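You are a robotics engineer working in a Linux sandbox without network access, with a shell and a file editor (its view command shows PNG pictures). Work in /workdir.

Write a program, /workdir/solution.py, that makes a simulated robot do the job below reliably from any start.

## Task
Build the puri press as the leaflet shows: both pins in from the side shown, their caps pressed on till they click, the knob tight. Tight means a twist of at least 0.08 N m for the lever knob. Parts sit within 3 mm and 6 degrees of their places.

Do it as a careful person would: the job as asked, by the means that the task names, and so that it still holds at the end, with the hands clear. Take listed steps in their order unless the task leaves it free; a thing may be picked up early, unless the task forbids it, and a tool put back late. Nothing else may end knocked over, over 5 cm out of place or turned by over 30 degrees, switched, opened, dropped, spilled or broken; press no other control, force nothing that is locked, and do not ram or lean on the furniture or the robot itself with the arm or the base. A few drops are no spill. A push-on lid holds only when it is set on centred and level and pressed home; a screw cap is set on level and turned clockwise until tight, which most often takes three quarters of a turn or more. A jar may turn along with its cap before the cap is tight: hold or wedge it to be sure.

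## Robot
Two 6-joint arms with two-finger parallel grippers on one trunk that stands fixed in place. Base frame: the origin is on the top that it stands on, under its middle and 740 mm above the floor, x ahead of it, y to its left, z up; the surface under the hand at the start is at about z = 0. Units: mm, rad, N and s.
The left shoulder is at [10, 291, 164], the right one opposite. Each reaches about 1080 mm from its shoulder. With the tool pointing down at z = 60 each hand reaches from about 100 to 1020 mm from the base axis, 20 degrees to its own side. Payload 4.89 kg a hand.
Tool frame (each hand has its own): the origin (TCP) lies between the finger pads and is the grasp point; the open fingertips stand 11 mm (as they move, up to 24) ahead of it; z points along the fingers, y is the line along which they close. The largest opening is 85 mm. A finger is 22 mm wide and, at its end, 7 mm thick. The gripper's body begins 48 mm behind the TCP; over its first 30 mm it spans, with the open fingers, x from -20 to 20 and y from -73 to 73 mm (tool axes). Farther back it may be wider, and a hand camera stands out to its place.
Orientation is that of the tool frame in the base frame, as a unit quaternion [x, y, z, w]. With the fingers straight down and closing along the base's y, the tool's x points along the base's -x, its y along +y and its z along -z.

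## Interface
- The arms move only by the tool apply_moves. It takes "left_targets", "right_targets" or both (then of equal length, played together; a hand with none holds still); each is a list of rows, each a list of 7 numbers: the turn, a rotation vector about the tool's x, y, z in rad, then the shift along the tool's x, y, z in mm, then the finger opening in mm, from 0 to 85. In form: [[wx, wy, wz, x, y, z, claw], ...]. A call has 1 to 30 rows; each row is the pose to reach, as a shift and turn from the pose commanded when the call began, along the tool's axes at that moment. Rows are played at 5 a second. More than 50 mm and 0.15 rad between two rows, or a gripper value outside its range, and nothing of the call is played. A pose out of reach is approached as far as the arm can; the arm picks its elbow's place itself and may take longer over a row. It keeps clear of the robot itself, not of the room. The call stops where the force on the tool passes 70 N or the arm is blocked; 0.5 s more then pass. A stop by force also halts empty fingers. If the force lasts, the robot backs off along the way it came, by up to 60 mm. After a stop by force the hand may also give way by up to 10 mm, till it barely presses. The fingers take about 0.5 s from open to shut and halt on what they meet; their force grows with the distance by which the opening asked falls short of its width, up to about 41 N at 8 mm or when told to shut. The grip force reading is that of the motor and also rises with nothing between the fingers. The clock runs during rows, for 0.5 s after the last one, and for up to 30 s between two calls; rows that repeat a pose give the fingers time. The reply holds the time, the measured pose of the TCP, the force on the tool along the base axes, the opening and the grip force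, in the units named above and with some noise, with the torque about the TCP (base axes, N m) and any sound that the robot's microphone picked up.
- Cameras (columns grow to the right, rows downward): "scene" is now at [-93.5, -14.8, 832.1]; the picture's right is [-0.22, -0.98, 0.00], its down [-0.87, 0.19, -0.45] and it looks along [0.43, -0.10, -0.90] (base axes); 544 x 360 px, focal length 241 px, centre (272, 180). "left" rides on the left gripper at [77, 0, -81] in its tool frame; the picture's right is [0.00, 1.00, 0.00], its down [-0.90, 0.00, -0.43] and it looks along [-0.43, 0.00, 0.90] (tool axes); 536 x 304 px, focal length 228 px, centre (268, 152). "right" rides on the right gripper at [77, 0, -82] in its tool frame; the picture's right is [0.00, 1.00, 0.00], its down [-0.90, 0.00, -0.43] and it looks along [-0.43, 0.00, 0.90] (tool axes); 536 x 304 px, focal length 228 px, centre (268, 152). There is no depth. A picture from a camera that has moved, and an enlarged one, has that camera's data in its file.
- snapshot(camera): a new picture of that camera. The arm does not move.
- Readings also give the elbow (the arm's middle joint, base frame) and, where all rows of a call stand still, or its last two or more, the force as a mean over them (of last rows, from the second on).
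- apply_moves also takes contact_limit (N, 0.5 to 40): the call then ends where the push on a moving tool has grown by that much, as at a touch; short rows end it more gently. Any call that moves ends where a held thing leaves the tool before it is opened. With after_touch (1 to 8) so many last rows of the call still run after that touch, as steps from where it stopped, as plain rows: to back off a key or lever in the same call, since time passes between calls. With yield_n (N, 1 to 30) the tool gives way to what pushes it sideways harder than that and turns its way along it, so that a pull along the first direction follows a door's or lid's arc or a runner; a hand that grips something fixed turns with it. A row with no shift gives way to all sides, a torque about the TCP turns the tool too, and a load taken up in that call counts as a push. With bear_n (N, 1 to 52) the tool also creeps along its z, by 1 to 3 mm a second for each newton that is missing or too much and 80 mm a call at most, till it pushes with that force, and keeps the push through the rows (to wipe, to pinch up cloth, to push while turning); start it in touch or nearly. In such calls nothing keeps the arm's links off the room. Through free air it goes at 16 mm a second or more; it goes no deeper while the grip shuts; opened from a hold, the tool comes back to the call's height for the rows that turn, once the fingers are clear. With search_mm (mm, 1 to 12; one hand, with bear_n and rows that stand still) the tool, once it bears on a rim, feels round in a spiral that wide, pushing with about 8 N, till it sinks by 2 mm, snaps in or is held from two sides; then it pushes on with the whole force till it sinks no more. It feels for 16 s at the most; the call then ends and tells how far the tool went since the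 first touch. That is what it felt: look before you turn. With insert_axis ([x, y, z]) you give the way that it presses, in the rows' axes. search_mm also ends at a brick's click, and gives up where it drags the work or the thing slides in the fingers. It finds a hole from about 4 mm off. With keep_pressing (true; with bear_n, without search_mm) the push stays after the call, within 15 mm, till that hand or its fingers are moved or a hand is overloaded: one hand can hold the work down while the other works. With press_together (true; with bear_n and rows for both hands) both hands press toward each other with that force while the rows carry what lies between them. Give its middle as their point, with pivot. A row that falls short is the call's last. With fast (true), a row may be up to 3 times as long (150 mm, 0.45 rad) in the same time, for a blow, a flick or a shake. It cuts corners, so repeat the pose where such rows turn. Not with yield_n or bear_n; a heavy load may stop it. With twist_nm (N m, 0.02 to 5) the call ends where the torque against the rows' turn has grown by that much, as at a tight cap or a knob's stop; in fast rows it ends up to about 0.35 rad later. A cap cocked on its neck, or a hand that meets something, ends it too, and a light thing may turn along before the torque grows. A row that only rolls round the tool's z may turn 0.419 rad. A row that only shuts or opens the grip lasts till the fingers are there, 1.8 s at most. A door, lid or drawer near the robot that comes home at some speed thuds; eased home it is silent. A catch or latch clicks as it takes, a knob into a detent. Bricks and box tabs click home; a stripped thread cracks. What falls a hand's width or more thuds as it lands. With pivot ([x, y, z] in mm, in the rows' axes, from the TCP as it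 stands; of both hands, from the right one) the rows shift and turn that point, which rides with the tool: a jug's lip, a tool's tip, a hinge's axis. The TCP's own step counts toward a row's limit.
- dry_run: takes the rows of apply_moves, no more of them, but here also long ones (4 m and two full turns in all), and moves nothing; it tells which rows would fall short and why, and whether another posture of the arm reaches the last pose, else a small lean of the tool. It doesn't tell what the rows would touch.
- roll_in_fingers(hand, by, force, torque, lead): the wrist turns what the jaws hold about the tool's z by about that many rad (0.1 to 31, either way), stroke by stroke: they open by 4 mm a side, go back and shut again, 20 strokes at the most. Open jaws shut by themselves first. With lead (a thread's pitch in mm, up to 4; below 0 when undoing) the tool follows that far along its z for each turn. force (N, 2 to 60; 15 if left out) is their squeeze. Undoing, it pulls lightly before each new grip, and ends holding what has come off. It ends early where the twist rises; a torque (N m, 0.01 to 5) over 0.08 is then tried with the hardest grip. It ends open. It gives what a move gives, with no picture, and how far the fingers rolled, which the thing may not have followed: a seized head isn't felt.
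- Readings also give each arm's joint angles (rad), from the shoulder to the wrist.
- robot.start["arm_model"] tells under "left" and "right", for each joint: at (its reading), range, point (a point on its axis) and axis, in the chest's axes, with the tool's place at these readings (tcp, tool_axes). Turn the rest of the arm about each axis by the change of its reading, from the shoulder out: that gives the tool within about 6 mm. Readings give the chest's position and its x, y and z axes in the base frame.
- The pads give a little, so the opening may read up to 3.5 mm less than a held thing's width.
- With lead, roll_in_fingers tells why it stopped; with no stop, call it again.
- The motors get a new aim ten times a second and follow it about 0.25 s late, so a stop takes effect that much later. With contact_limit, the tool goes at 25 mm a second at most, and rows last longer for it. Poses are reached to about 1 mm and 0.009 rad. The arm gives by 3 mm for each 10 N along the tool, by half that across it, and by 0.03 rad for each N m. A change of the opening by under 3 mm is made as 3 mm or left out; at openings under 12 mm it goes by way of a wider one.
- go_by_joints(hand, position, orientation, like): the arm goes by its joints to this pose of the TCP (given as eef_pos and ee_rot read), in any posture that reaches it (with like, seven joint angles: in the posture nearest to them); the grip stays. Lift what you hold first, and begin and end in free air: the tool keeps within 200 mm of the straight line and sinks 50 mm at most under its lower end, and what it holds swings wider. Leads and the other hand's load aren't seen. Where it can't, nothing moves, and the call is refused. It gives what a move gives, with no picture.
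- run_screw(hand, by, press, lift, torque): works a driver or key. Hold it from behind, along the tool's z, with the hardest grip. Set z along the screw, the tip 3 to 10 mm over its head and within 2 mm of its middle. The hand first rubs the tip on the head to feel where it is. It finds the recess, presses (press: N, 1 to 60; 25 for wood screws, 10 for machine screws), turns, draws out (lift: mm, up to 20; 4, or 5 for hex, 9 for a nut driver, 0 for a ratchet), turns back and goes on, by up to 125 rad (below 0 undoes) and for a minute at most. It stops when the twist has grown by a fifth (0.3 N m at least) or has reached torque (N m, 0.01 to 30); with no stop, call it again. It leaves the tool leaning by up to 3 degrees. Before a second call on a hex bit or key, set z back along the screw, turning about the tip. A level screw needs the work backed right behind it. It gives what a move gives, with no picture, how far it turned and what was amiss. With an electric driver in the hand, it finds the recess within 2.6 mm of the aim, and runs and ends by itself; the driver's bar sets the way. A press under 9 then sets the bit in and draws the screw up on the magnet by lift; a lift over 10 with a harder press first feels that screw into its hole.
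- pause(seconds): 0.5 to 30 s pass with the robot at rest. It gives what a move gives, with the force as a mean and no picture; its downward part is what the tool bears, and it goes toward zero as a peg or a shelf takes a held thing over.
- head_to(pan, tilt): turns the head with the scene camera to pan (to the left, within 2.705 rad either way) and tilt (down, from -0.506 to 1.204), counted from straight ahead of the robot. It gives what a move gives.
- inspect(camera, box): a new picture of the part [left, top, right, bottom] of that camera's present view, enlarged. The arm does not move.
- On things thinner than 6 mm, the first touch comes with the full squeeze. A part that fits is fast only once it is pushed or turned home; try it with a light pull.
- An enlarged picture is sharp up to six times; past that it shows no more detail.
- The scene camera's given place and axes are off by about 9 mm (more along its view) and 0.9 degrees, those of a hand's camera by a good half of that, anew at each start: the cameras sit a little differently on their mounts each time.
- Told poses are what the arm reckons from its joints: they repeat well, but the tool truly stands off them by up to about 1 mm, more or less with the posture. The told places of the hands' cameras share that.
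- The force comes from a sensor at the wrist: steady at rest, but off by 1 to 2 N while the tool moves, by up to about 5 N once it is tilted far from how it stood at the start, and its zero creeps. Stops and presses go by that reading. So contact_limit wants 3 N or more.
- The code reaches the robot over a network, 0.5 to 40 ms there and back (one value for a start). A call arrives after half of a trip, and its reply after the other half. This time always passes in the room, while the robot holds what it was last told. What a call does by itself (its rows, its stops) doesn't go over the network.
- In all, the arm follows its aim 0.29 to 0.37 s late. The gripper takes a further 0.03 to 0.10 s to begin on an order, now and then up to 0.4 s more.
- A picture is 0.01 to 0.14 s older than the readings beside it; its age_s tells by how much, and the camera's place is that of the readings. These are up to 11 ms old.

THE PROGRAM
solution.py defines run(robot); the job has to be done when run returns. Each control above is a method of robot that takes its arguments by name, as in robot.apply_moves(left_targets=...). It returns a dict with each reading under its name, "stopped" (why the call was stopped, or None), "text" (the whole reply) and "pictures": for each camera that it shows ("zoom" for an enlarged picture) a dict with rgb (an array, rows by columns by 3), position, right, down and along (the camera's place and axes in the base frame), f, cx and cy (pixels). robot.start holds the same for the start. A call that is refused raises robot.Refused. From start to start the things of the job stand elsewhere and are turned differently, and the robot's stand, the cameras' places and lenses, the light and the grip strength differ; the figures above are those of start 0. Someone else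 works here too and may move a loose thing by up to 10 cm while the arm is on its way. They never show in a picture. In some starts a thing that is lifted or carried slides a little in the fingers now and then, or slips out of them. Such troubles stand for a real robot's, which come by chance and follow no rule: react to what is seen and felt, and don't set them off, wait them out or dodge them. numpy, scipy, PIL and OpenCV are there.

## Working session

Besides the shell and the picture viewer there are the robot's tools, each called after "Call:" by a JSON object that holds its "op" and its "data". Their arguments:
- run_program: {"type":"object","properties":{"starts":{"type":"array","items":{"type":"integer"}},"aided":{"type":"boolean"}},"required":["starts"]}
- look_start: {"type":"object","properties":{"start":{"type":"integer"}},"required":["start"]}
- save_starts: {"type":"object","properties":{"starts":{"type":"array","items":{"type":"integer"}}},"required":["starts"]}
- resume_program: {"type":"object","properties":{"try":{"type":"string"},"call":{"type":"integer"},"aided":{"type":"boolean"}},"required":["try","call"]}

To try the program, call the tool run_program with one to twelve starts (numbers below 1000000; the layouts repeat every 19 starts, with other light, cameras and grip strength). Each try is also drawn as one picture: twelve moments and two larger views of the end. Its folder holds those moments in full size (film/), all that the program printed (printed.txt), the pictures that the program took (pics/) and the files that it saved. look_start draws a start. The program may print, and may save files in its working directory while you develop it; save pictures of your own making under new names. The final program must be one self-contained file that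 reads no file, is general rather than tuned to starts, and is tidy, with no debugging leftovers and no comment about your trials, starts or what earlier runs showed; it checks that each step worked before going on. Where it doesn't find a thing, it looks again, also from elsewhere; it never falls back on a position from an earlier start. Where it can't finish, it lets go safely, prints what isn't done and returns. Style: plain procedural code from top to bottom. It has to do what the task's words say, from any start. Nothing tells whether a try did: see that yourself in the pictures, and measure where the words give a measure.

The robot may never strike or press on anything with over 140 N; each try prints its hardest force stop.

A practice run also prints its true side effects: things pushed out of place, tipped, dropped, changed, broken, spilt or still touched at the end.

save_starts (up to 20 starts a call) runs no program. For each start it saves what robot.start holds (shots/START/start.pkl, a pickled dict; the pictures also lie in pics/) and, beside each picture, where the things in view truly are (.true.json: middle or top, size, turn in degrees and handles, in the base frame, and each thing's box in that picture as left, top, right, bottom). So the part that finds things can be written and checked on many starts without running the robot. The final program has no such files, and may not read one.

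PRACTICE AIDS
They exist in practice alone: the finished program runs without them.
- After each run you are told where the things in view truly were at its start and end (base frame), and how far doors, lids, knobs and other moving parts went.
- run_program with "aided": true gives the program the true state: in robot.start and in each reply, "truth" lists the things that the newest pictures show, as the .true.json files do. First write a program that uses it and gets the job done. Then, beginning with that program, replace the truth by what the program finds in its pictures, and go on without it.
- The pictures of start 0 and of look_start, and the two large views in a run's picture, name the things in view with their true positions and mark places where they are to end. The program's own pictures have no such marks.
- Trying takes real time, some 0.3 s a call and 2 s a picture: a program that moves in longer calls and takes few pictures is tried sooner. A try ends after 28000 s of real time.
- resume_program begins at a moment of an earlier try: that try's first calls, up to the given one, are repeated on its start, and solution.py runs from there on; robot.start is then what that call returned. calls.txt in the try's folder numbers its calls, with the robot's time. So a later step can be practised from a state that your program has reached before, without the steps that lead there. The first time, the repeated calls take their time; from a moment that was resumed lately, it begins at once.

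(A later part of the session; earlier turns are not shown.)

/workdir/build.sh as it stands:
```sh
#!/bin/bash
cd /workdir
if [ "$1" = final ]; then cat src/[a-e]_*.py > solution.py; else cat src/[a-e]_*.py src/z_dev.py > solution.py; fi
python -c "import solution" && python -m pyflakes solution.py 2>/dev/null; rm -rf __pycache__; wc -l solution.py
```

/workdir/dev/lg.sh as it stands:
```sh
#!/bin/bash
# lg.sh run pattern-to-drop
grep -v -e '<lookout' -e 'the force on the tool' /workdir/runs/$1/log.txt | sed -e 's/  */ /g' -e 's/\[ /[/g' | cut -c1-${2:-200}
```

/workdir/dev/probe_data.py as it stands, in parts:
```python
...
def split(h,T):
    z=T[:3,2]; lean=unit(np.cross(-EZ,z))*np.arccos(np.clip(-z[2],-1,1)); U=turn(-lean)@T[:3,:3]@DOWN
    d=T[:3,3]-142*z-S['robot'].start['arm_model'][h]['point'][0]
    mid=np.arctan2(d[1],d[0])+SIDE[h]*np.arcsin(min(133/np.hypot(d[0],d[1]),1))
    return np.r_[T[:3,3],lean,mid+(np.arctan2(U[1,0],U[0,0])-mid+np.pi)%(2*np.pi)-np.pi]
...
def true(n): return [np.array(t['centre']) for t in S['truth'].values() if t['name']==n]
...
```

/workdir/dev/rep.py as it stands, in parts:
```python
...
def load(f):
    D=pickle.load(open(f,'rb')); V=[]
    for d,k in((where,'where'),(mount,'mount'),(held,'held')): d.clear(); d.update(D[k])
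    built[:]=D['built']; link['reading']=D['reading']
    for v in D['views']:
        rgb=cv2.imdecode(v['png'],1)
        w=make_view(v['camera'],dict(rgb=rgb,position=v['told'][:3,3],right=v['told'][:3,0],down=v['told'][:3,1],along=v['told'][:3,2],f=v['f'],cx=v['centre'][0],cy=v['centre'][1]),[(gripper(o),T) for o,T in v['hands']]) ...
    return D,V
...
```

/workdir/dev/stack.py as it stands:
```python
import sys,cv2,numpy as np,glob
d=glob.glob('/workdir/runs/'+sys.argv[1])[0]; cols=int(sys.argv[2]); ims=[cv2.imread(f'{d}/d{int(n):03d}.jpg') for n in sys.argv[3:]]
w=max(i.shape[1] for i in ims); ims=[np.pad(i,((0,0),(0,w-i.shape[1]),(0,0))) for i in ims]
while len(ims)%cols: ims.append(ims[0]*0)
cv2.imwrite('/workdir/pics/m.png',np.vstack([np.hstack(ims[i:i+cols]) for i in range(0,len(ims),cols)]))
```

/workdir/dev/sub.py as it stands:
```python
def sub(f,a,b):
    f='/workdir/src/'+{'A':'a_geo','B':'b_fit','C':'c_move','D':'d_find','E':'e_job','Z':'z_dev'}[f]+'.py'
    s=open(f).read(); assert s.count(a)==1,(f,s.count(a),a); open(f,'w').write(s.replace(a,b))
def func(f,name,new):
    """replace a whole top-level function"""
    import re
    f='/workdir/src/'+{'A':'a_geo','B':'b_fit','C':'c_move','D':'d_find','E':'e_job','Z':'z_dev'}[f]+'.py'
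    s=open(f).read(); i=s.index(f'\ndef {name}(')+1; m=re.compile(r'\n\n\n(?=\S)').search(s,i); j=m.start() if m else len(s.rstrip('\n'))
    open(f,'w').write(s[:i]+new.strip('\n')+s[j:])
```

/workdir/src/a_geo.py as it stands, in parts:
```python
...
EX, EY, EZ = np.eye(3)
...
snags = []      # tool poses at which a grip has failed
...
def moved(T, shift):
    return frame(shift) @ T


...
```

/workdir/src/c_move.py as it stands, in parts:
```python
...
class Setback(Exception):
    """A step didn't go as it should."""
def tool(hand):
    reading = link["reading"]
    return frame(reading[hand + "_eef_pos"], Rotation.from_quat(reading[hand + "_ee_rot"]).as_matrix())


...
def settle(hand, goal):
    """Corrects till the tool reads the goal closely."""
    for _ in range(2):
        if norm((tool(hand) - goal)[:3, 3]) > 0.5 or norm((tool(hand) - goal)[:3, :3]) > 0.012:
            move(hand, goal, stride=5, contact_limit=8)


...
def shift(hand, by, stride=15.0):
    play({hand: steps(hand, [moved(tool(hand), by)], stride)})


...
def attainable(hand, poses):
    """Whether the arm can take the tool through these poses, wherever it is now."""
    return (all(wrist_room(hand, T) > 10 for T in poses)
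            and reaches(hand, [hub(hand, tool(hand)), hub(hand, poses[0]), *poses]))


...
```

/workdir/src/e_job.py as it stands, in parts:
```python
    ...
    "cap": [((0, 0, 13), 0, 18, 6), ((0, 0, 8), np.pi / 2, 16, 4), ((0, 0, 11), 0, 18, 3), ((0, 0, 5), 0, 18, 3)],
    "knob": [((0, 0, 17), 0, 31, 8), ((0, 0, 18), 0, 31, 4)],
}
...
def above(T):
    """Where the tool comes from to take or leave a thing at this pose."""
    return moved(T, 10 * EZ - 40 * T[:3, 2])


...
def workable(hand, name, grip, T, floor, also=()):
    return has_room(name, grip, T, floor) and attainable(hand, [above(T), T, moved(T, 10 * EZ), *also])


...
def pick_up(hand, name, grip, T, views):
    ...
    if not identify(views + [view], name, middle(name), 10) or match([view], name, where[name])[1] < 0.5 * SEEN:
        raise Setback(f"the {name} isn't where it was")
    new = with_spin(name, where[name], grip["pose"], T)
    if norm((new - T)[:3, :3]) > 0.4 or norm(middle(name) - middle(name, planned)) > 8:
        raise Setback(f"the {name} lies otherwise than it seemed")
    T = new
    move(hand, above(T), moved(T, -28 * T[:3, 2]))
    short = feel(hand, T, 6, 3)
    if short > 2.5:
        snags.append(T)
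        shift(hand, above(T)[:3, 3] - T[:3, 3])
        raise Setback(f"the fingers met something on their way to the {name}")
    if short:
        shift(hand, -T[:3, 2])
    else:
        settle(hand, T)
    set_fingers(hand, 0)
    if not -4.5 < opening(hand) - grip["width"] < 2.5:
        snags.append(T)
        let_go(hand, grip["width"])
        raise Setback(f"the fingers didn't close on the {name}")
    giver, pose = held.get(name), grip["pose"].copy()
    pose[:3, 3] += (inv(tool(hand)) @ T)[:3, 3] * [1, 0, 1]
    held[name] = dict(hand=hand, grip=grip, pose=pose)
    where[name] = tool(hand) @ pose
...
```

Call:
{"op": "run_program", "data": {"starts": [46,24,49,54], "aided": true}}

```text
start 46: the program ran to its end; ended at 817 s after 504 calls; force stops 0; side effects: none; picture: runs/020_start46/film.png
truly, at the start (base frame, mm): press plate middle [374.0, 200.0, 25.0], turned 17.0 degrees; press lever middle [362.0, -161.0, 33.0], turned -105.0 degrees; hinge pin middle [237.0, 243.0, 26.0], turned -85.0 degrees; hinge pin middle [237.0, 139.0, 26.0], turned -85.0 degrees; lever knob middle [537.0, -268.0, 16.0], turned 108.0 degrees; pin cap middle [249.0, -233.0, 28.0], turned 0.0 degrees; pin cap middle [309.0, -233.0, 28.0], turned 0.0 degrees; puri press leaflet middle [608.0, -5.0, 133.0], turned -91.0 degrees; red chutney pot middle [528.0, 471.0, 26.0], turned -90.0 degrees; press base middle [332.0, 0.0, 45.0], turned -90.0 degrees; small bamboo board middle [340.0, 0.0, 13.0], turned -90.0 degrees; egg pakoda middle [444.0, 471.0, 25.0], turned -60.0 degrees; egg pakoda middle [368.0, 471.0, 25.0], turned 160.0 degrees; platter middle [450.0, 510.0, 6.0], turned -90.0 degrees
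truly, at the end (base frame, mm): press plate middle [345.0, -1.0, 45.0], turned -90.0 degrees; press lever middle [342.0, -3.0, 71.0], turned -90.0 degrees; hinge pin middle [425.0, 3.0, 42.0], turned 0.0 degrees; hinge pin middle [238.0, 0.0, 65.0], turned -178.0 degrees; lever knob middle [444.0, -2.0, 90.0], turned -115.0 degrees; pin cap middle [239.0, -33.0, 65.0], turned -175.0 degrees; pin cap middle [425.0, -30.0, 42.0], turned 1.0 degrees; green chutney pot middle [528.0, 549.0, 26.0], turned -90.0 degrees; egg pakoda middle [444.0, 549.0, 25.0], turned -130.0 degrees; red chutney pot middle [528.0, 471.0, 26.0], turned -90.0 degrees; egg pakoda middle [444.0, 471.0, 25.0], turned -60.0 degrees; platter middle [450.0, 510.0, 6.0], turned -90.0 degrees; egg pakoda middle [368.0, 471.0, 25.0], turned 160.0 degrees
The press is built.

start 24: the program ran to its end; ended at 847 s after 497 calls; force stops 0; side effects: none; picture: runs/020_start24/film.png
truly, at the start (base frame, mm): press plate middle [365.0, 180.0, 25.0], turned 75.0 degrees; press lever middle [300.0, -193.0, 32.0], turned 103.0 degrees; hinge pin middle [237.0, 193.0, 26.0], turned -85.0 degrees; hinge pin middle [237.0, 89.0, 26.0], turned -85.0 degrees; lever knob middle [450.0, -224.0, 28.0], turned -61.0 degrees; puri press leaflet middle [600.0, -44.0, 133.0], turned -93.0 degrees; red chutney pot middle [528.0, 421.0, 26.0], turned -90.0 degrees; egg pakoda middle [444.0, 421.0, 25.0], turned -60.0 degrees; press base middle [332.0, -50.0, 45.0], turned -90.0 degrees; egg pakoda middle [368.0, 421.0, 25.0], turned 160.0 degrees
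truly, at the end (base frame, mm): press plate middle [345.0, -52.0, 45.0], turned -89.0 degrees; press lever middle [343.0, -53.0, 71.0], turned -89.0 degrees; hinge pin middle [425.0, -48.0, 42.0], turned -179.0 degrees; hinge pin middle [239.0, -51.0, 65.0], turned 1.0 degrees; lever knob middle [444.0, -52.0, 90.0], turned -50.0 degrees; pin cap middle [425.0, -81.0, 42.0], turned 1.0 degrees; pin cap middle [239.0, -84.0, 65.0], turned 1.0 degrees; green chutney pot middle [528.0, 499.0, 26.0], turned -90.0 degrees; egg pakoda middle [444.0, 499.0, 25.0], turned -130.0 degrees; egg pakoda middle [368.0, 499.0, 25.0], turned 90.0 degrees; red chutney pot middle [528.0, 421.0, 26.0], turned -90.0 degrees; platter middle [450.0, 460.0, 6.0], turned -90.0 degrees; egg pakoda middle [444.0, 421.0, 25.0], turned -60.0 degrees; egg pakoda middle [368.0, 421.0, 25.0], turned 160.0 degrees
Setback: the knob isn't to be seen where it should be.
Setback: the knob isn't to be seen where it should be.
Setback: the lever sat askew.
The press is built.

start 49: the program ran to its end; ended at 857 s after 577 calls; force stops 0; side effects: none; picture: runs/020_start49/film.png
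truly, at the start (base frame, mm): press plate middle [269.0, 245.0, 25.0], turned -90.0 degrees; press lever middle [243.0, -105.0, 33.0], turned -90.0 degrees; hinge pin middle [137.0, 189.0, 26.0], turned -85.0 degrees; lever knob middle [329.0, -161.0, 28.0], turned -16.0 degrees; red chutney pot middle [428.0, 521.0, 26.0], turned -90.0 degrees; puri press leaflet middle [493.0, 119.0, 133.0], turned -91.0 degrees; egg pakoda middle [344.0, 521.0, 25.0], turned -60.0 degrees; green chutney pot middle [428.0, 599.0, 26.0], turned -90.0 degrees; platter middle [350.0, 560.0, 6.0], turned -90.0 degrees
truly, at the end (base frame, mm): press plate middle [245.0, 47.0, 45.0], turned -91.0 degrees; press lever middle [242.0, 46.0, 71.0], turned -90.0 degrees; hinge pin middle [138.0, 51.0, 65.0], turned 0.0 degrees; hinge pin middle [324.0, 49.0, 42.0], turned 180.0 degrees; lever knob middle [343.0, 46.0, 90.0], turned 6.0 degrees; pin cap middle [324.0, 16.0, 42.0], turned 0.0 degrees; pin cap middle [138.0, 18.0, 65.0], turned 0.0 degrees; red chutney pot middle [428.0, 521.0, 26.0], turned -90.0 degrees; green chutney pot middle [428.0, 599.0, 26.0], turned -90.0 degrees; platter middle [350.0, 560.0, 6.0], turned -90.0 degrees
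Setback: the lever sat askew.
Setback: the lever sat askew.
The press is built.

start 54: the program ran to its end; ended at 828 s after 468 calls; force stops 0; side effects: none; picture: runs/020_start54/film.png
truly, at the start (base frame, mm): press plate middle [369.0, 145.0, 25.0], turned -90.0 degrees; press lever middle [313.0, -197.0, 34.0], turned 89.0 degrees; hinge pin middle [237.0, 193.0, 26.0], turned -67.0 degrees; hinge pin middle [237.0, 89.0, 26.0], turned -98.0 degrees; lever knob middle [467.0, -314.0, 28.0], turned 162.0 degrees; puri press leaflet middle [599.0, -16.0, 133.0], turned -89.0 degrees; red chutney pot middle [528.0, 421.0, 26.0], turned -90.0 degrees; egg pakoda middle [444.0, 421.0, 25.0], turned -60.0 degrees; press base middle [332.0, -50.0, 45.0], turned -90.0 degrees; small bamboo board middle [340.0, -50.0, 13.0], turned -90.0 degrees; egg pakoda middle [368.0, 421.0, 25.0], turned 160.0 degrees; platter middle [450.0, 460.0, 6.0], turned -90.0 degrees; green chutney pot middle [528.0, 499.0, 26.0], turned -90.0 degrees; egg pakoda middle [444.0, 499.0, 25.0], turned -130.0 degrees
truly, at the end (base frame, mm): press plate middle [345.0, -52.0, 45.0], turned -90.0 degrees; press lever middle [342.0, -51.0, 71.0], turned -89.0 degrees; hinge pin middle [425.0, -49.0, 42.0], turned 0.0 degrees; hinge pin middle [238.0, -49.0, 66.0], turned 0.0 degrees; lever knob middle [443.0, -50.0, 90.0], turned -170.0 degrees; pin cap middle [425.0, -82.0, 42.0], turned 1.0 degrees; pin cap middle [238.0, -82.0, 66.0], turned 0.0 degrees; green chutney pot middle [528.0, 499.0, 26.0], turned -90.0 degrees; egg pakoda middle [444.0, 499.0, 25.0], turned -130.0 degrees; egg pakoda middle [368.0, 499.0, 25.0], turned 90.0 degrees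; red chutney pot middle [528.0, 421.0, 26.0], turned -90.0 degrees; egg pakoda middle [444.0, 421.0, 25.0], turned -60.0 degrees; platter middle [450.0, 460.0, 6.0], turned -90.0 degrees; egg pakoda middle [368.0, 421.0, 25.0], turned 160.0 degrees
Setback: the far cap has shifted too far in the fingers.
The press is built.
```

```bash
cd /workdir; for r in 020_start24 020_start49; do dev/lg.sh $r 230 | grep -v '^ [a-z]' | awk '/build KNOB 0/,/end$/' ; echo; done; dev/lg.sh 020_start54 230 | grep -v '^ [a-z]' | awk '/build FAR CAP 0/,/build LEVER 0/'; for r in 020_start46 020_start54; do dev/lg.sh $r 200 | tail -4; done
```

```text
 486.0 794 build KNOB 0
 504.5 817 <identify knob True [449.8 -225.4 30.4] z[-0.01 0. 1. ] yaw29.7 sh [0.82 0.8 ] d035
 504.5 818 <plan_pick right [450. -225. 43.] z[0.01 -0. -1. ] x[-1. -0.06 -0.01] rest None dry 114
 509.1 823 <identify knob True [449.8 -225.3 30.8] z[-0.01 0. 1. ] yaw29.7 sh [0.78 0.83 0.78] d036
 513.6 828 <feel right short 0.0 F[-0.2 0.7 0.6]
 513.6 828 <settle right [-0.11 -0.09 -0.04] 0.007
 517.0 833 <pick_up opening 27.7 grip 24.3
 517.0 833 line_up knob
 524.5 850 measure failed d037
 524.5 850 !! measure the knob isn't to be seen where it should be
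 524.5 850 !! line_up the knob isn't to be seen where it should be
 524.5 850 !! build the knob isn't to be seen where it should be
 524.5 850 build KNOB 1
 524.5 850 overview (0.5,)
 537.1 874 <take_stock d038
 537.1 875 line_up knob
 543.1 888 measure failed d039
 543.1 888 !! measure the knob isn't to be seen where it should be
 543.1 888 !! line_up the knob isn't to be seen where it should be
 543.1 888 !! build the knob isn't to be seen where it should be
 543.1 888 build KNOB 2
 543.1 888 overview (1.0,)
 555.1 912 <take_stock d040
 555.1 912 put_down knob
 563.2 926 <feel right short 5.4 F[-0.3 0. 1. ]
 563.2 926 <lower right height -9.6 F[-0.3 0. 1. ]
 579.3 947 <identify knob True [374.7 176.9 30.1] z[-0.01 -0. 1. ] yaw38.4 sh [0.82 0.8 ] d041
 579.3 948 <plan_pick left [375. 177. 43.] z[0.01 0. -1. ] x[-0.98 0.22 -0.01] rest None dry 140
 583.5 953 <identify knob True [374.7 176.9 30.3] z[-0.01 0. 1. ] yaw10.3 sh [0.75 0.88 0.87] d042
 587.9 958 <feel left short 0.0 F[0.4 0.2 1.4]
 590.1 960 <settle left [-0.89 0.07 -0.25] 0.013
 593.4 965 <pick_up opening 31.7 grip 33.1
 593.4 965 line_up knob
 602.2 982 <measure knob rel [-1.45 0.89 51.61] rot [0.01 0.01 1. ] base [331.73 -53.15 12.95] 1.06 sh [0.68 0.51 0.81 0.69] off 0.23 inhand [-1.25 -1.03 -1.02] -0.003 d043
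 605.3 987 <measure knob rel [0.57 -0.67 16.78] rot [0. 0. 1.] base [331.73 -53.15 12.95] 1.06 sh [0.67 0.72 0.81 0.75] off 0.23 inhand [-1.73 -1.31 -1.14] -0.002 d044
 607.7 991 <settle left [-0.16 -0.04 -0.43] 0.003
 610.1 995 <feel left short 8.0 F[0. 0. 1.6]
 610.1 995 <lower left height 8.0 F[0. 0. 1.6]
 612.7 998 <settle left [-0.06 0.24 -0.11] 0.011
 774.1 1246 <take_note the twist at the wrist rose to the torque asked for [] FL[-0.2 0.9 0.7] FR[0.8 0. 0.2]
 775.8 1249 check knob
 781.5 1259 <measure knob rel [-0.12 0.07 0.12] rot [0. 0.02 1. ] base [331.73 -53.15 12.95] 1.06 sh [0.79 0.69 0.9 0.76] off 0.35 d045
 781.5 1259 true_up 0
 800.3 1284 <measure plate rel [-0.07 0.41 0.08] rot [-0. -0. 0.] base [331.89 -53.3 11.71] 1.24 sh [0.64 0.64 0.73 0.75] off 0.19 mid 0.4 d046
 800.3 1288 <measure lever rel [0.47 -0.71 0.05] rot [-0. 0. -0.02] base [331.98 -53.21 11.99] 1.26 sh [0.65 0.65 0.8 0.68] off 0.19 mid -2.7 d047
 816.2 1305 <feel left short 0.0 F[-0.7 1.2 1.3]
 816.2 1305 <settle left [-0.08 -0.04 -0.38] 0.007
 819.0 1311 <feel left short 0.0 F[-0.3 0.1 0.7]
 822.1 1315 !! true_up the lever sat askew
 822.1 1315 true_up 1
 836.8 1333 <measure plate rel [-0.02 0.14 -0.38] rot [0. 0. 0.] base [331.76 -53.55 11.9 ] 1.25 sh [0.63 0.67 0.71 0.62] off 0.19 mid 0.1 d048
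 836.8 1336 <measure lever rel [0.5 -0.52 0.02] rot [0.01 -0. -0. ] base [331.74 -53.54 11.88] 1.23 sh [0.63 0.68 0.78 0.76] off 0.20 mid -1.0 d049
 846.8 1346 end

 527.8 884 build KNOB 0
 545.4 906 <identify knob True [328.5 -161.6 29.8] z[-0.01 0. 1. ] yaw21.9 sh [0.8 0.79] d037
 545.4 906 <plan_pick right [328. -162. 43.] z[0.01 -0. -1. ] x[-0.93 -0.37 -0.01] rest None dry 210
 549.3 911 <identify knob True [328.5 -161.6 29.9] z[-0.01 -0. 1. ] yaw21.9 sh [0.76 0.83 0.87] d038
 553.7 915 <feel right short 0.0 F[-0.3 -0.6 0.7]
 555.8 917 <settle right [0.69 0.99 0.76] 0.008
 559.1 922 <pick_up opening 31.7 grip 36.4
 559.1 922 line_up knob
 565.9 935 <measure knob rel [-0.31 -2.4 52.41] rot [0.01 -0. 1. ] base [231.03 46.06 13.03] -0.52 sh [0.67 0.61 0.71 0.7 ] off 0.39 inhand [1.62 0.25 -0.46] 0.003 d039
 569.1 942 <measure knob rel [0.38 0.08 17.6 ] rot [0. -0. 1.] base [231.03 46.06 13.03] -0.52 sh [0.72 0.64 0.69 0.68] off 0.30 inhand [1.39 0.11 -0.25] 0.005 d040
 571.6 945 <settle right [-0.49 -0.05 0.1 ] 0.014
 574.0 949 <feel right short 7.6 F[-0.8 0.5 0.9]
 574.0 949 <lower right height 7.6 F[-0.8 0.5 0.9]
 576.5 952 <settle right [0.2 0.12 0.13] 0.006
 750.5 1205 <take_note the twist at the wrist rose to the torque asked for [] FL[2.3 0.3 1.4] FR[-1.1 0. 0.9]
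 752.1 1207 check knob
 752.1 1209 <measure knob rel [-0.08 -0.07 -0.04] rot [-0.01 -0.02 1. ] base [231.03 46.06 13.03] -0.52 sh [0.73 0.48 0.78 0.81] off 0.20 d041
 752.1 1209 true_up 0
 771.2 1233 <measure plate rel [0.21 -0.18 0.01] rot [-0. -0. -0.01] base [230.21 46.87 11.65] -0.37 sh [0.58 0.58 0.64 0.62] off 0.28 mid -0.2 d042
 771.2 1237 <measure lever rel [-1.36 -0.82 -0.01] rot [0.02 -0. -0.02] base [230.28 46.97 11.89] -0.40 sh [0.57 0.58 0.74 0.69] off 0.23 mid -3.1 d043
 786.4 1252 <feel left short 0.0 F[-0.1 0.4 1.3]
 788.5 1255 <settle left [-0.51 0.29 -0.78] 0.009
 791.1 1261 <feel left short 0.0 F[-1.1 0.5 1.1]
 794.2 1266 !! true_up the lever sat askew
 794.2 1266 true_up 1
 808.3 1285 <measure plate rel [0.14 0.16 0.14] rot [-0.01 -0. -0.01] base [230.39 47.11 12.03] -0.31 sh [0.55 0.58 0.63 0.66] off 0.27 mid 0.2 d044
 808.3 1290 <measure lever rel [-0. -0.68 0.23] rot [0.02 0. -0.02] base [230.35 47.06 12.01] -0.32 sh [0.55 0.59 0.66 0.68] off 0.29 mid -2.4 d045
 825.0 1307 <feel right short 0.0 F[-2. 0. 1.2]
 825.0 1307 <settle right [0.08 0.28 -0.24] 0.007
 827.5 1312 <feel right short 0.0 F[-1. -1.1 1.2]
 830.6 1316 !! true_up the lever sat askew
 830.6 1316 true_up 2
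 845.5 1335 <measure plate rel [0.39 0.01 0.45] rot [-0.01 -0. -0.01] base [230.22 46.76 11.7 ] -0.32 sh [0.52 0.59 0.67 0.69] off 0.31 mid 0.1 d046
 845.5 1339 <measure lever rel [-0.26 -0.88 0.04] rot [0.02 -0. -0. ] base [230.22 46.76 11.85] -0.34 sh [0.52 0.58 0.74 0.82] off 0.29 mid -1.2 d047
 856.6 1350 end

 217.4 371 build FAR CAP 0
 235.4 389 <identify far cap True [249.6 -282.4 28.1] z[-0.01 -1. 0.01] yaw-105.2 sh [0.7 0.66] d013
 235.4 390 <plan_pick right [250. -287. 46.] z[-0. -0.01 -1. ] x[-0.01 -1. 0.01] rest None dry 53
 240.6 396 <identify far cap True [249.5 -282.6 27.9] z[0. -1. -0.01] yaw97.5 sh [0.66 0.79 0.72] d014
 245.7 401 <take_note None ["right hand out of reach, approached as far as the arm can: row 10 (row 10: the arm would meet the robot's body; short by 4.0 mm and 0.0 rad)"] FL[0. -0.2 -0.4] FR[0.2 -0.9 0.7]
 245.7 401 <feel right short 0.0 F[0.2 -0.9 0.7]
 246.6 401 <take_note None ["right hand out of reach, approached as far as the arm can: row 1 (row 1: the arm would meet the robot's body; short by 4.0 mm and 0.0 rad)"] FL[0. -0.1 -0.2] FR[0.3 -0.8 0.8]
 247.5 402 <take_note None ["right hand out of reach, approached as far as the arm can: row 1 (row 1: the arm would meet the robot's body; short by 4.0 mm and 0.0 rad)"] FL[-0.2 -0.2 -0.3] FR[0.3 -0.7 0.8]
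 247.5 402 <settle right [0.14 0.07 3.96] 0.007
 250.9 408 <pick_up opening 17.6 grip 35.9
 250.9 408 line_up far cap
 260.1 427 <measure far cap rel [2.09 50.8 0.8 ] rot [-0.01 -0.01 1. ] base [332.57 -49.95 10.47] 0.11 sh [0.59 0.61 0.6 0.73] off 0.49 inhand [-0.29 -0.81 3.36] -0.010 d015
 265.5 439 <measure far cap rel [0.44 -0.24 16.53] rot [-0. 0.03 1. ] base [332.7 -49.68 10.5 ] 0.30 sh [0.59 0.55 0.54 0.72] off 0.58 inhand [-0.45 -1.04 4.39] 0.013 d016
 271.6 451 put_down far cap
 278.6 463 <feel right short 13.3 F[0.7 -0.8 1.1]
 278.6 463 <lower right height -1.7 F[0.7 -0.8 1.1]
 281.8 467 !! line_up the far cap has shifted too far in the fingers
 281.8 467 !! build the far cap has shifted too far in the fingers
 281.8 467 build FAR CAP 1
 281.8 467 overview (0.5,)
 300.3 485 <take_stock d017
 309.5 496 <identify far cap True [357.1 147.4 20.4] z[0.02 -1. -0.04] yaw-93.3 sh [0.54 0.58] d018
 313.1 500 <plan_pick right [357. 142. 38.] z[-0. 0.04 -1. ] x[0.02 -1. -0.04] rest None dry 75
 319.6 507 <identify far cap True [356.8 147.2 20.7] z[0.01 -1. -0.03] yaw-94.1 sh [0.41 0.47 0.56] d019
 324.5 511 <feel right short 0.0 F[0.3 -1.2 0.5]
 324.5 511 <settle right [0.04 0.14 -0.07] 0.005
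 328.0 515 <pick_up opening 17.6 grip 35.9
 328.0 515 line_up far cap
 334.5 527 <measure far cap rel [1.12 49.56 -0.84] rot [0.01 0.02 1. ] base [332.71 -49.99 10.93] 0.10 sh [0.49 0.49 0.59 0.67] off 0.62 inhand [-0.25 -0.83 -1.22] 0.023 d020
 339.7 536 <measure far cap rel [0.32 -0.19 16.21] rot [0.01 0.01 1. ] base [332.61 -49.5 11. ] 0.07 sh [0.52 0.46 0.56 0.72] off 0.47 inhand [-0.56 -0.94 -0.67] 0.025 d021
 342.0 539 <settle right [0.42 -0.24 -0.07] 0.011
 350.4 552 <feel left short 6.5 F[-1. -0.1 1.2]
 350.4 552 <brace left [425. 10. 54.] z[0. -0.53 -0.85] x[-0.01 0.85 -0.53] dry 83
 353.9 558 <feel right short 1.7 F[-0.6 -2.9 0.5]
 359.5 569 <take_note None ['heard: snap'] FL[-2.6 16.9 1.9] FR[-1.7 -19.6 2.4]
 360.6 571 <squeeze True FL[-1.9 10.4 1.4] FR[-1.1 -12.8 2. ]
 376.1 591 check far cap
 383.2 601 <measure far cap rel [-0.05 0.74 1.25] rot [0.02 -0.05 1. ] base [332.02 -51.37 12.19] -0.76 sh [0.61 0.54 0.72 0.75] off 0.33 d022
 383.2 601 build LEVER 0
 789.1 1246 true_up 0
 807.2 1271 <measure plate rel [-0.22 0.13 0.08] rot [-0. 0.01 -0. ] base [331.35 -1.17 11.02] 0.61 sh [0.55 0.61 0.6 0.65] off 0.51 mid 0.2 d044
 807.2 1275 <measure lever rel [-0.1 -0.79 0.21] rot [0.03 0. -0.01] base [331.21 -1.25 10.79] 0.68 sh [0.57 0.64 0.71 0.74] off 0.63 mid -1.3 d045
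 817.5 1285 end
 799.2 1221 true_up 0
 817.5 1245 <measure plate rel [-0.01 -0.07 0.32] rot [-0. -0. -0.01] base [332.62 -51.38 10.25] 0.36 sh [0.52 0.57 0.66 0.69] off 0.70 mid -0.0 d045
 817.5 1249 <measure lever rel [-0.72 -0.97 0.05] rot [0.01 -0. 0.01] base [332.6 -51.54 10.26] 0.40 sh [0.53 0.63 0.61 0.77] off 0.66 mid 0.3 d046
 827.8 1259 end
```

```bash
cd /workdir; python dev/stack.py 020_start24 1 37 39 49
```

```text
(no output)
```

View /workdir/pics/m.png

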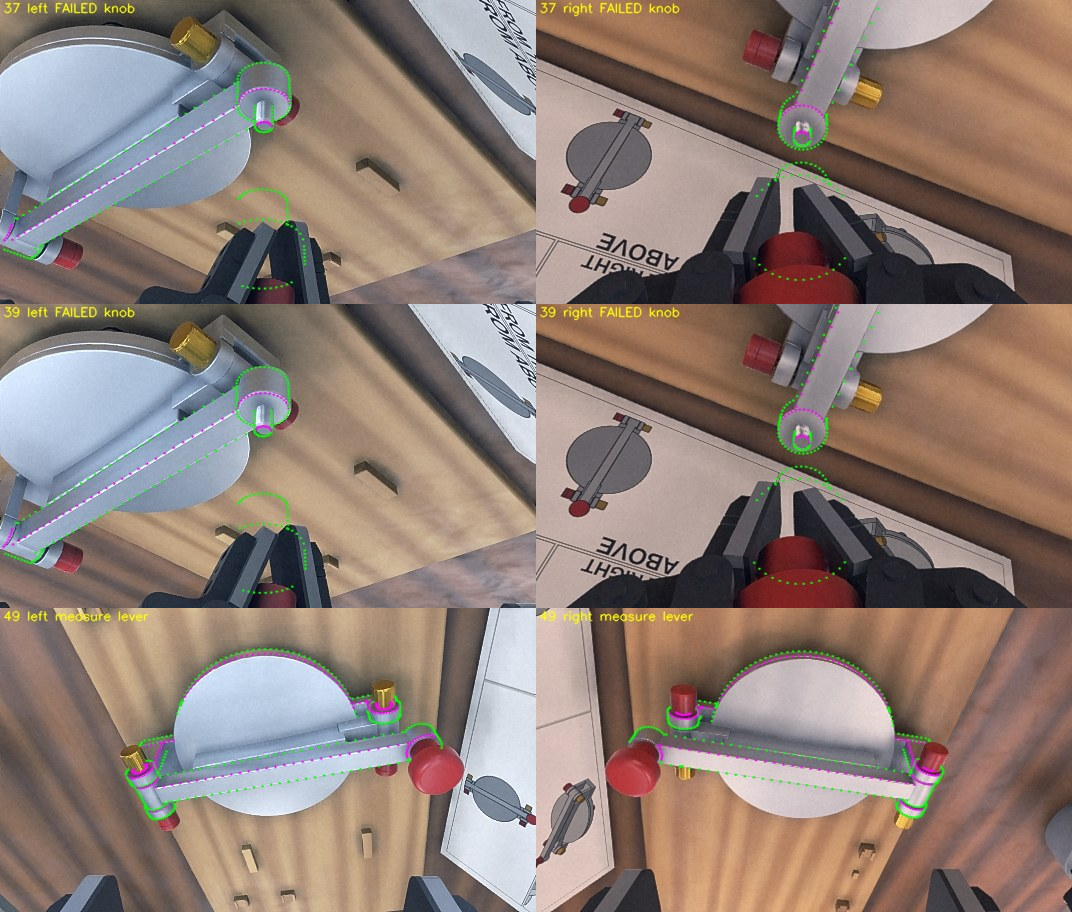

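```bash
cd /workdir; cat > /tmp/e.py <<'E'
exec(open('dev/sub.py').read())
sub('E','''    "knob": [((0, 0, 17), 0, 31, 8), ((0, 0, 18), 0, 31, 4)],''','''    "knob": [((0, 0, 19), 0, 31, 6.5)],''')
sub('E','''attainable(hand, [above(T), T, moved(T, 10 * EZ), *also])''','''attainable(hand, [above(T), moved(T, 5 * T[:3, 2]), moved(T, 10 * EZ), *also])''')
sub('E','''    if short > 2.5:
        snags.append(T)
        shift(hand, above(T)[:3, 3] - T[:3, 3])
        raise Setback(f"the fingers met something on their way to the {name}")
    if short:
        shift(hand, -T[:3, 2])
    else:
        settle(hand, T)
''','''    if not short:
        settle(hand, T)
    if norm((tool(hand) - T)[:3, 3]) > 2.5:
        snags.append(T)
        shift(hand, above(T)[:3, 3] - T[:3, 3])
        raise Setback(f"the fingers didn't get down to the {name}")
    if short:
        shift(hand, -T[:3, 2])
''')
E
python /tmp/e.py; ls shots | tr '\n' ' '; cat > /tmp/t.py <<'E'
import json,glob,cv2,numpy as np
ims=[]
for d in sorted(glob.glob('shots/*'),key=lambda s:int(s.split('/')[1])):
    best=None
    for f in glob.glob(d+'/pics/*.true.json'):
        t=[x for x in json.load(open(f))['things'] if 'leaflet' in x['name']]
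        if t and 'box' in t[0] and 'scene' in f:
            b=t[0]['box']; im=cv2.imread(f.replace('.true.json','.png'))[max(b[1],0):b[3],max(b[0],0):b[2]]
            best=cv2.resize(im,(360,230),interpolation=cv2.INTER_CUBIC)
    if best is not None:
        cv2.putText(best,d[6:],(3,15),0,.6,(255,0,0),2); ims.append(best)
print(len(ims)); ims=ims[:25]
while len(ims)%5: ims.append(ims[0]*0)
cv2.imwrite('pics/m.png',np.vstack([np.hstack(ims[i:i+5]) for i in range(0,len(ims),5)]))
E
python /tmp/t.py
```

```text
0 1 10 11 12 13 14 15 16 17 18 2 3 4 5 6 7 8 9 19
```

View /workdir/pics/m.png

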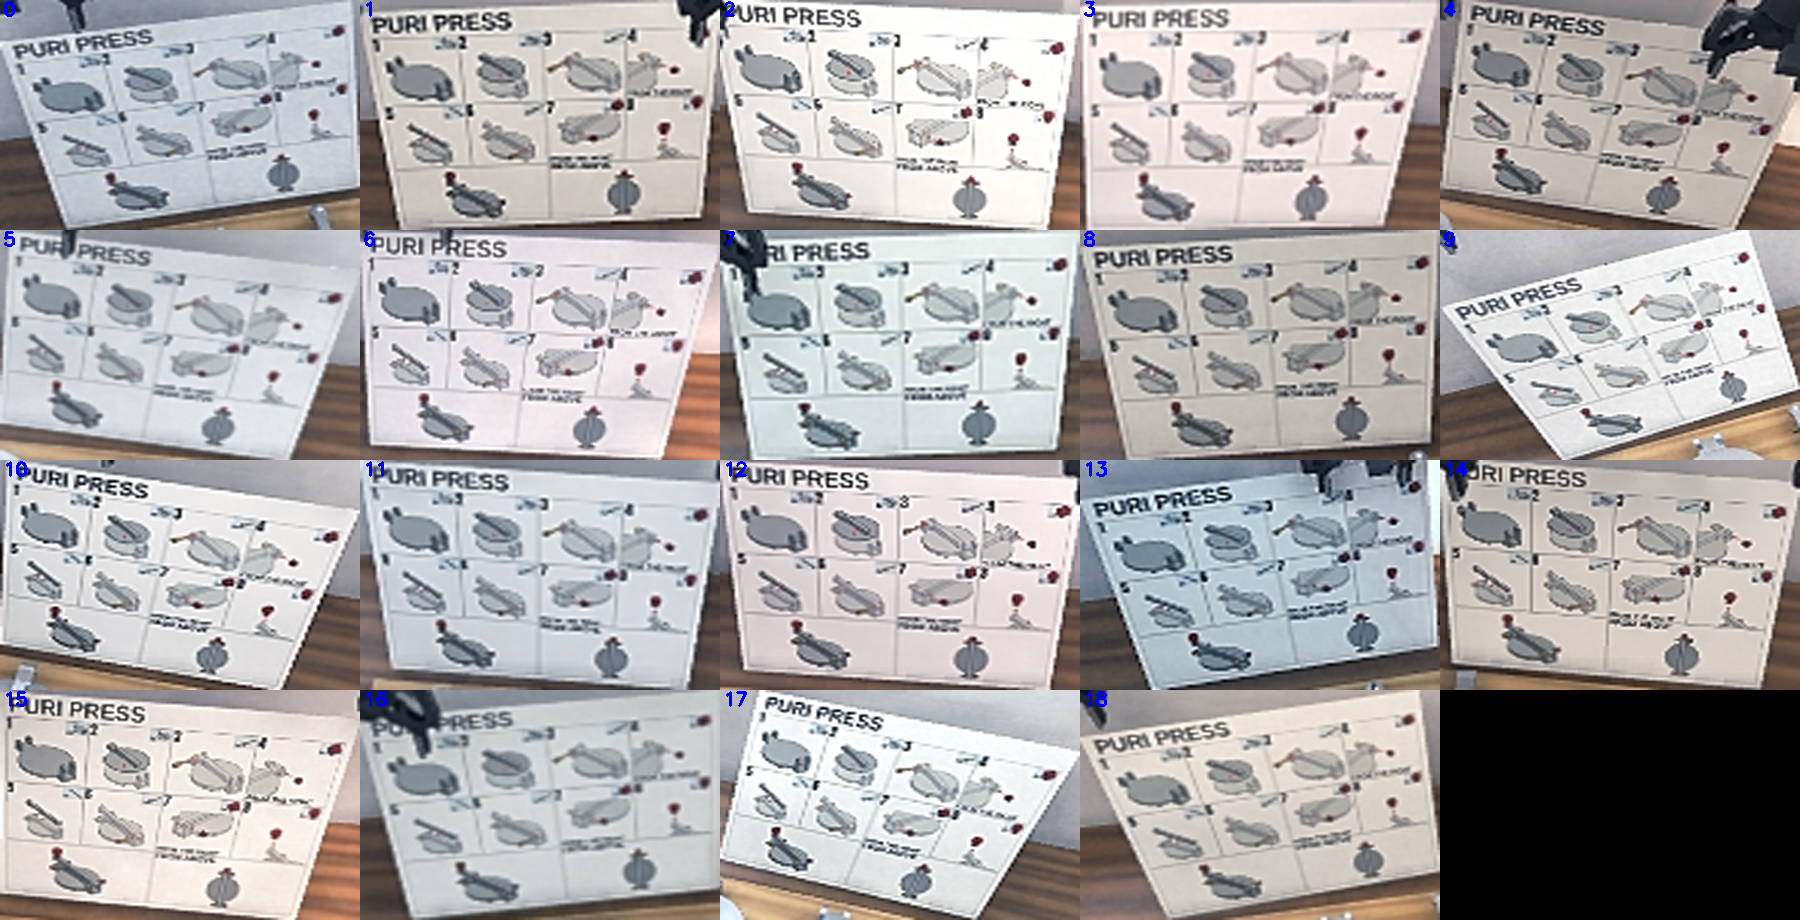

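```bash
cd /workdir; ./build.sh; rm -rf runs/016_* runs/018_*
```

```text
1571 solution.py
```

Call:
{"op": "run_program", "data": {"starts": [951,954,957,959,960,962], "aided": true}}

```text
start 951: the program ran to its end; ended at 751 s after 449 calls; force stops 0; side effects: none; picture: runs/021_start951/film.png
truly, at the start (base frame, mm): press plate middle [319.0, 195.0, 25.0], turned -90.0 degrees; press lever middle [293.0, -155.0, 33.0], turned -90.0 degrees; hinge pin middle [187.0, 243.0, 26.0], turned -85.0 degrees; hinge pin middle [187.0, 139.0, 26.0], turned -85.0 degrees; lever knob middle [409.0, -251.0, 28.0], turned 141.0 degrees; pin cap middle [199.0, -233.0, 28.0], turned 0.0 degrees; pin cap middle [259.0, -233.0, 28.0], turned 0.0 degrees; puri press leaflet middle [558.0, -2.0, 133.0], turned -89.0 degrees
truly, at the end (base frame, mm): press plate middle [295.0, -1.0, 45.0], turned -90.0 degrees; press lever middle [291.0, -1.0, 71.0], turned -89.0 degrees; hinge pin middle [188.0, 1.0, 66.0], turned 0.0 degrees; hinge pin middle [374.0, 3.0, 42.0], turned -1.0 degrees; lever knob middle [392.0, 1.0, 90.0], turned 171.0 degrees; pin cap middle [188.0, -32.0, 66.0], turned 0.0 degrees; pin cap middle [374.0, -30.0, 42.0], turned 0.0 degrees; green chutney pot middle [478.0, 549.0, 26.0], turned -90.0 degrees; red chutney pot middle [478.0, 471.0, 26.0], turned -90.0 degrees; egg pakoda middle [394.0, 549.0, 25.0], turned -130.0 degrees; egg pakoda middle [394.0, 471.0, 25.0], turned -60.0 degrees; platter middle [400.0, 510.0, 6.0], turned -90.0 degrees
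The press is built.

start 954: the program ran to its end; ended at 740 s after 431 calls; force stops 0; side effects: none; picture: runs/021_start954/film.png
truly, at the start (base frame, mm): press plate middle [330.0, 231.0, 25.0], turned 16.0 degrees; press lever middle [293.0, -155.0, 33.0], turned -90.0 degrees; hinge pin middle [187.0, 243.0, 26.0], turned -85.0 degrees; hinge pin middle [187.0, 139.0, 26.0], turned -85.0 degrees; lever knob middle [386.0, -202.0, 28.0], turned 78.0 degrees; puri press leaflet middle [557.0, -13.0, 133.0], turned -87.0 degrees; red chutney pot middle [478.0, 471.0, 26.0], turned -90.0 degrees; egg pakoda middle [394.0, 471.0, 25.0], turned -60.0 degrees; platter middle [400.0, 510.0, 6.0], turned -90.0 degrees
truly, at the end (base frame, mm): press plate middle [296.0, -1.0, 45.0], turned -91.0 degrees; press lever middle [292.0, -1.0, 71.0], turned -90.0 degrees; hinge pin middle [188.0, 2.0, 66.0], turned 180.0 degrees; hinge pin middle [375.0, 1.0, 42.0], turned 14.0 degrees; lever knob middle [393.0, -1.0, 90.0], turned 104.0 degrees; pin cap middle [188.0, -31.0, 66.0], turned -180.0 degrees; pin cap middle [375.0, -33.0, 42.0], turned 180.0 degrees; green chutney pot middle [478.0, 549.0, 26.0], turned -90.0 degrees; red chutney pot middle [478.0, 471.0, 26.0], turned -90.0 degrees; egg pakoda middle [394.0, 471.0, 25.0], turned -60.0 degrees; platter middle [400.0, 510.0, 6.0], turned -90.0 degrees
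The press is built.

start 957: the program ran to its end; ended at 983 s after 607 calls; force stops 0; side effects: none; picture: runs/021_start957/film.png
truly, at the start (base frame, mm): press plate middle [319.0, 195.0, 25.0], turned -90.0 degrees; press lever middle [280.0, -149.0, 33.0], turned -90.0 degrees; hinge pin middle [187.0, 243.0, 26.0], turned -85.0 degrees; hinge pin middle [187.0, 139.0, 26.0], turned -85.0 degrees; lever knob middle [303.0, -277.0, 28.0], turned 57.0 degrees; pin cap middle [199.0, -233.0, 28.0], turned 0.0 degrees; puri press leaflet middle [557.0, -46.0, 133.0], turned -90.0 degrees; red chutney pot middle [478.0, 471.0, 26.0], turned -90.0 degrees; press base middle [282.0, 0.0, 45.0], turned -90.0 degrees; small bamboo board middle [290.0, 0.0, 13.0], turned -90.0 degrees; egg pakoda middle [394.0, 471.0, 25.0], turned -60.0 degrees
truly, at the end (base frame, mm): press plate middle [296.0, -2.0, 45.0], turned -90.0 degrees; press lever middle [292.0, -3.0, 71.0], turned -91.0 degrees; hinge pin middle [189.0, 3.0, 65.0], turned 179.0 degrees; hinge pin middle [375.0, 0.0, 42.0], turned 179.0 degrees; lever knob middle [393.0, -4.0, 90.0], turned 94.0 degrees; pin cap middle [188.0, -30.0, 66.0], turned 179.0 degrees; pin cap middle [374.0, -34.0, 42.0], turned -1.0 degrees; green chutney pot middle [478.0, 549.0, 26.0], turned -90.0 degrees; red chutney pot middle [478.0, 471.0, 26.0], turned -90.0 degrees; egg pakoda middle [394.0, 549.0, 25.0], turned -130.0 degrees; egg pakoda middle [394.0, 471.0, 25.0], turned -60.0 degrees; platter middle [400.0, 510.0, 6.0], turned -90.0 degrees
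Setback: the plate slipped out of the fingers.
Setback: the lever slipped out of the fingers.
Setback: the lever caught on its way in.
Setback: the lever slipped out of the fingers.
The press is built.

start 959: the program ran to its end; ended at 731 s after 445 calls; force stops 0; side effects: none; picture: runs/021_start959/film.png
truly, at the start (base frame, mm): press plate middle [319.0, 195.0, 25.0], turned -90.0 degrees; press lever middle [293.0, -155.0, 33.0], turned -90.0 degrees; hinge pin middle [187.0, 243.0, 26.0], turned -85.0 degrees; hinge pin middle [187.0, 139.0, 26.0], turned -85.0 degrees; lever knob middle [305.0, -221.0, 28.0], turned 56.0 degrees; pin cap middle [199.0, -233.0, 28.0], turned 0.0 degrees; pin cap middle [259.0, -233.0, 28.0], turned 0.0 degrees; red chutney pot middle [478.0, 471.0, 26.0], turned -90.0 degrees; puri press leaflet middle [546.0, 29.0, 133.0], turned -88.0 degrees; green chutney pot middle [478.0, 549.0, 26.0], turned -90.0 degrees; egg pakoda middle [394.0, 471.0, 25.0], turned -60.0 degrees; platter middle [400.0, 510.0, 6.0], turned -90.0 degrees
truly, at the end (base frame, mm): press plate middle [294.0, -2.0, 45.0], turned -91.0 degrees; press lever middle [290.0, -1.0, 71.0], turned -90.0 degrees; hinge pin middle [187.0, 3.0, 66.0], turned -1.0 degrees; hinge pin middle [373.0, 0.0, 42.0], turned 179.0 degrees; lever knob middle [391.0, -1.0, 90.0], turned 98.0 degrees; pin cap middle [186.0, -30.0, 66.0], turned -1.0 degrees; pin cap middle [373.0, -33.0, 42.0], turned -1.0 degrees; green chutney pot middle [478.0, 549.0, 26.0], turned -90.0 degrees; red chutney pot middle [478.0, 471.0, 26.0], turned -90.0 degrees; egg pakoda middle [394.0, 549.0, 25.0], turned -130.0 degrees; egg pakoda middle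 [394.0, 471.0, 25.0], turned -60.0 degrees; platter middle [400.0, 510.0, 6.0], turned -90.0 degrees
The press is built.

start 960: the program ran to its end; ended at 716 s after 425 calls; force stops 0; side effects: none; picture: runs/021_start960/film.png
truly, at the start (base frame, mm): press plate middle [269.0, 195.0, 25.0], turned -90.0 degrees; press lever middle [243.0, -155.0, 33.0], turned -90.0 degrees; hinge pin middle [137.0, 243.0, 26.0], turned -85.0 degrees; hinge pin middle [137.0, 139.0, 26.0], turned -85.0 degrees; lever knob middle [308.0, -266.0, 28.0], turned 91.0 degrees; puri press leaflet middle [496.0, 44.0, 133.0], turned -90.0 degrees; red chutney pot middle [428.0, 471.0, 26.0], turned -90.0 degrees; egg pakoda middle [344.0, 471.0, 25.0], turned -60.0 degrees; green chutney pot middle [428.0, 549.0, 26.0], turned -90.0 degrees; press base middle [232.0, 0.0, 45.0], turned -90.0 degrees; platter middle [350.0, 510.0, 6.0], turned -90.0 degrees; small bamboo board middle [240.0, 0.0, 13.0], turned -90.0 degrees; egg pakoda middle [268.0, 471.0, 25.0], turned 160.0 degrees
truly, at the end (base frame, mm): press plate middle [244.0, -3.0, 45.0], turned -92.0 degrees; press lever middle [240.0, -4.0, 71.0], turned -93.0 degrees; hinge pin middle [323.0, -4.0, 42.0], turned 178.0 degrees; hinge pin middle [137.0, 4.0, 66.0], turned -3.0 degrees; lever knob middle [341.0, -9.0, 90.0], turned 135.0 degrees; pin cap middle [136.0, -29.0, 66.0], turned -2.0 degrees; pin cap middle [322.0, -37.0, 42.0], turned -2.0 degrees; green chutney pot middle [428.0, 549.0, 26.0], turned -90.0 degrees; red chutney pot middle [428.0, 471.0, 26.0], turned -90.0 degrees; egg pakoda middle [344.0, 471.0, 25.0], turned -60.0 degrees; platter middle [350.0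, 510.0, 6.0], turned -90.0 degrees
The press is built.

start 962: the program ran to its end; ended at 759 s after 457 calls; force stops 0; side effects: none; picture: runs/021_start962/film.png
truly, at the start (base frame, mm): press plate middle [369.0, 245.0, 25.0], turned -90.0 degrees; press lever middle [343.0, -105.0, 33.0], turned -90.0 degrees; hinge pin middle [237.0, 293.0, 26.0], turned -85.0 degrees; hinge pin middle [237.0, 189.0, 26.0], turned -85.0 degrees; lever knob middle [407.0, -232.0, 28.0], turned 98.0 degrees; pin cap middle [249.0, -183.0, 28.0], turned 0.0 degrees; red chutney pot middle [528.0, 521.0, 26.0], turned -90.0 degrees; egg pakoda middle [444.0, 521.0, 25.0], turned -60.0 degrees; egg pakoda middle [368.0, 521.0, 25.0], turned 160.0 degrees; puri press leaflet middle [606.0, 90.0, 133.0], turned -91.0 degrees; platter middle [450.0, 560.0, 6.0], turned -90.0 degrees; green chutney pot middle [528.0, 599.0, 26.0], turned -90.0 degrees; egg pakoda middle [444.0, 599.0, 25.0], turned -130.0 degrees; egg pakoda middle [368.0, 599.0, 25.0], turned 90.0 degrees; press base middle [332.0, 50.0, 45.0], turned -90.0 degrees; small bamboo board middle [340.0, 50.0, 13.0], turned -90.0 degrees
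truly, at the end (base frame, mm): press plate middle [345.0, 49.0, 45.0], turned -90.0 degrees; press lever middle [340.0, 48.0, 71.0], turned -90.0 degrees; hinge pin middle [237.0, 52.0, 66.0], turned -1.0 degrees; hinge pin middle [424.0, 51.0, 42.0], turned 180.0 degrees; lever knob middle [442.0, 48.0, 90.0], turned 140.0 degrees; pin cap middle [237.0, 19.0, 66.0], turned -1.0 degrees; pin cap middle [424.0, 18.0, 42.0], turned 0.0 degrees; red chutney pot middle [528.0, 521.0, 26.0], turned -90.0 degrees; green chutney pot middle [528.0, 599.0, 26.0], turned -90.0 degrees; egg pakoda middle [444.0, 599.0, 25.0], turned -130.0 degrees; egg pakoda middle [444.0, 521.0, 25.0], turned -60.0 degrees; platter middle [450.0, 560.0, 6.0], turned -90.0 degrees; egg pakoda middle [368.0, 599.0, 25.0], turned 90.0 degrees; egg pakoda middle [368.0, 521.0, 25.0], turned 160.0 degrees
Setback: the lever caught on its way in.
The press is built.
```

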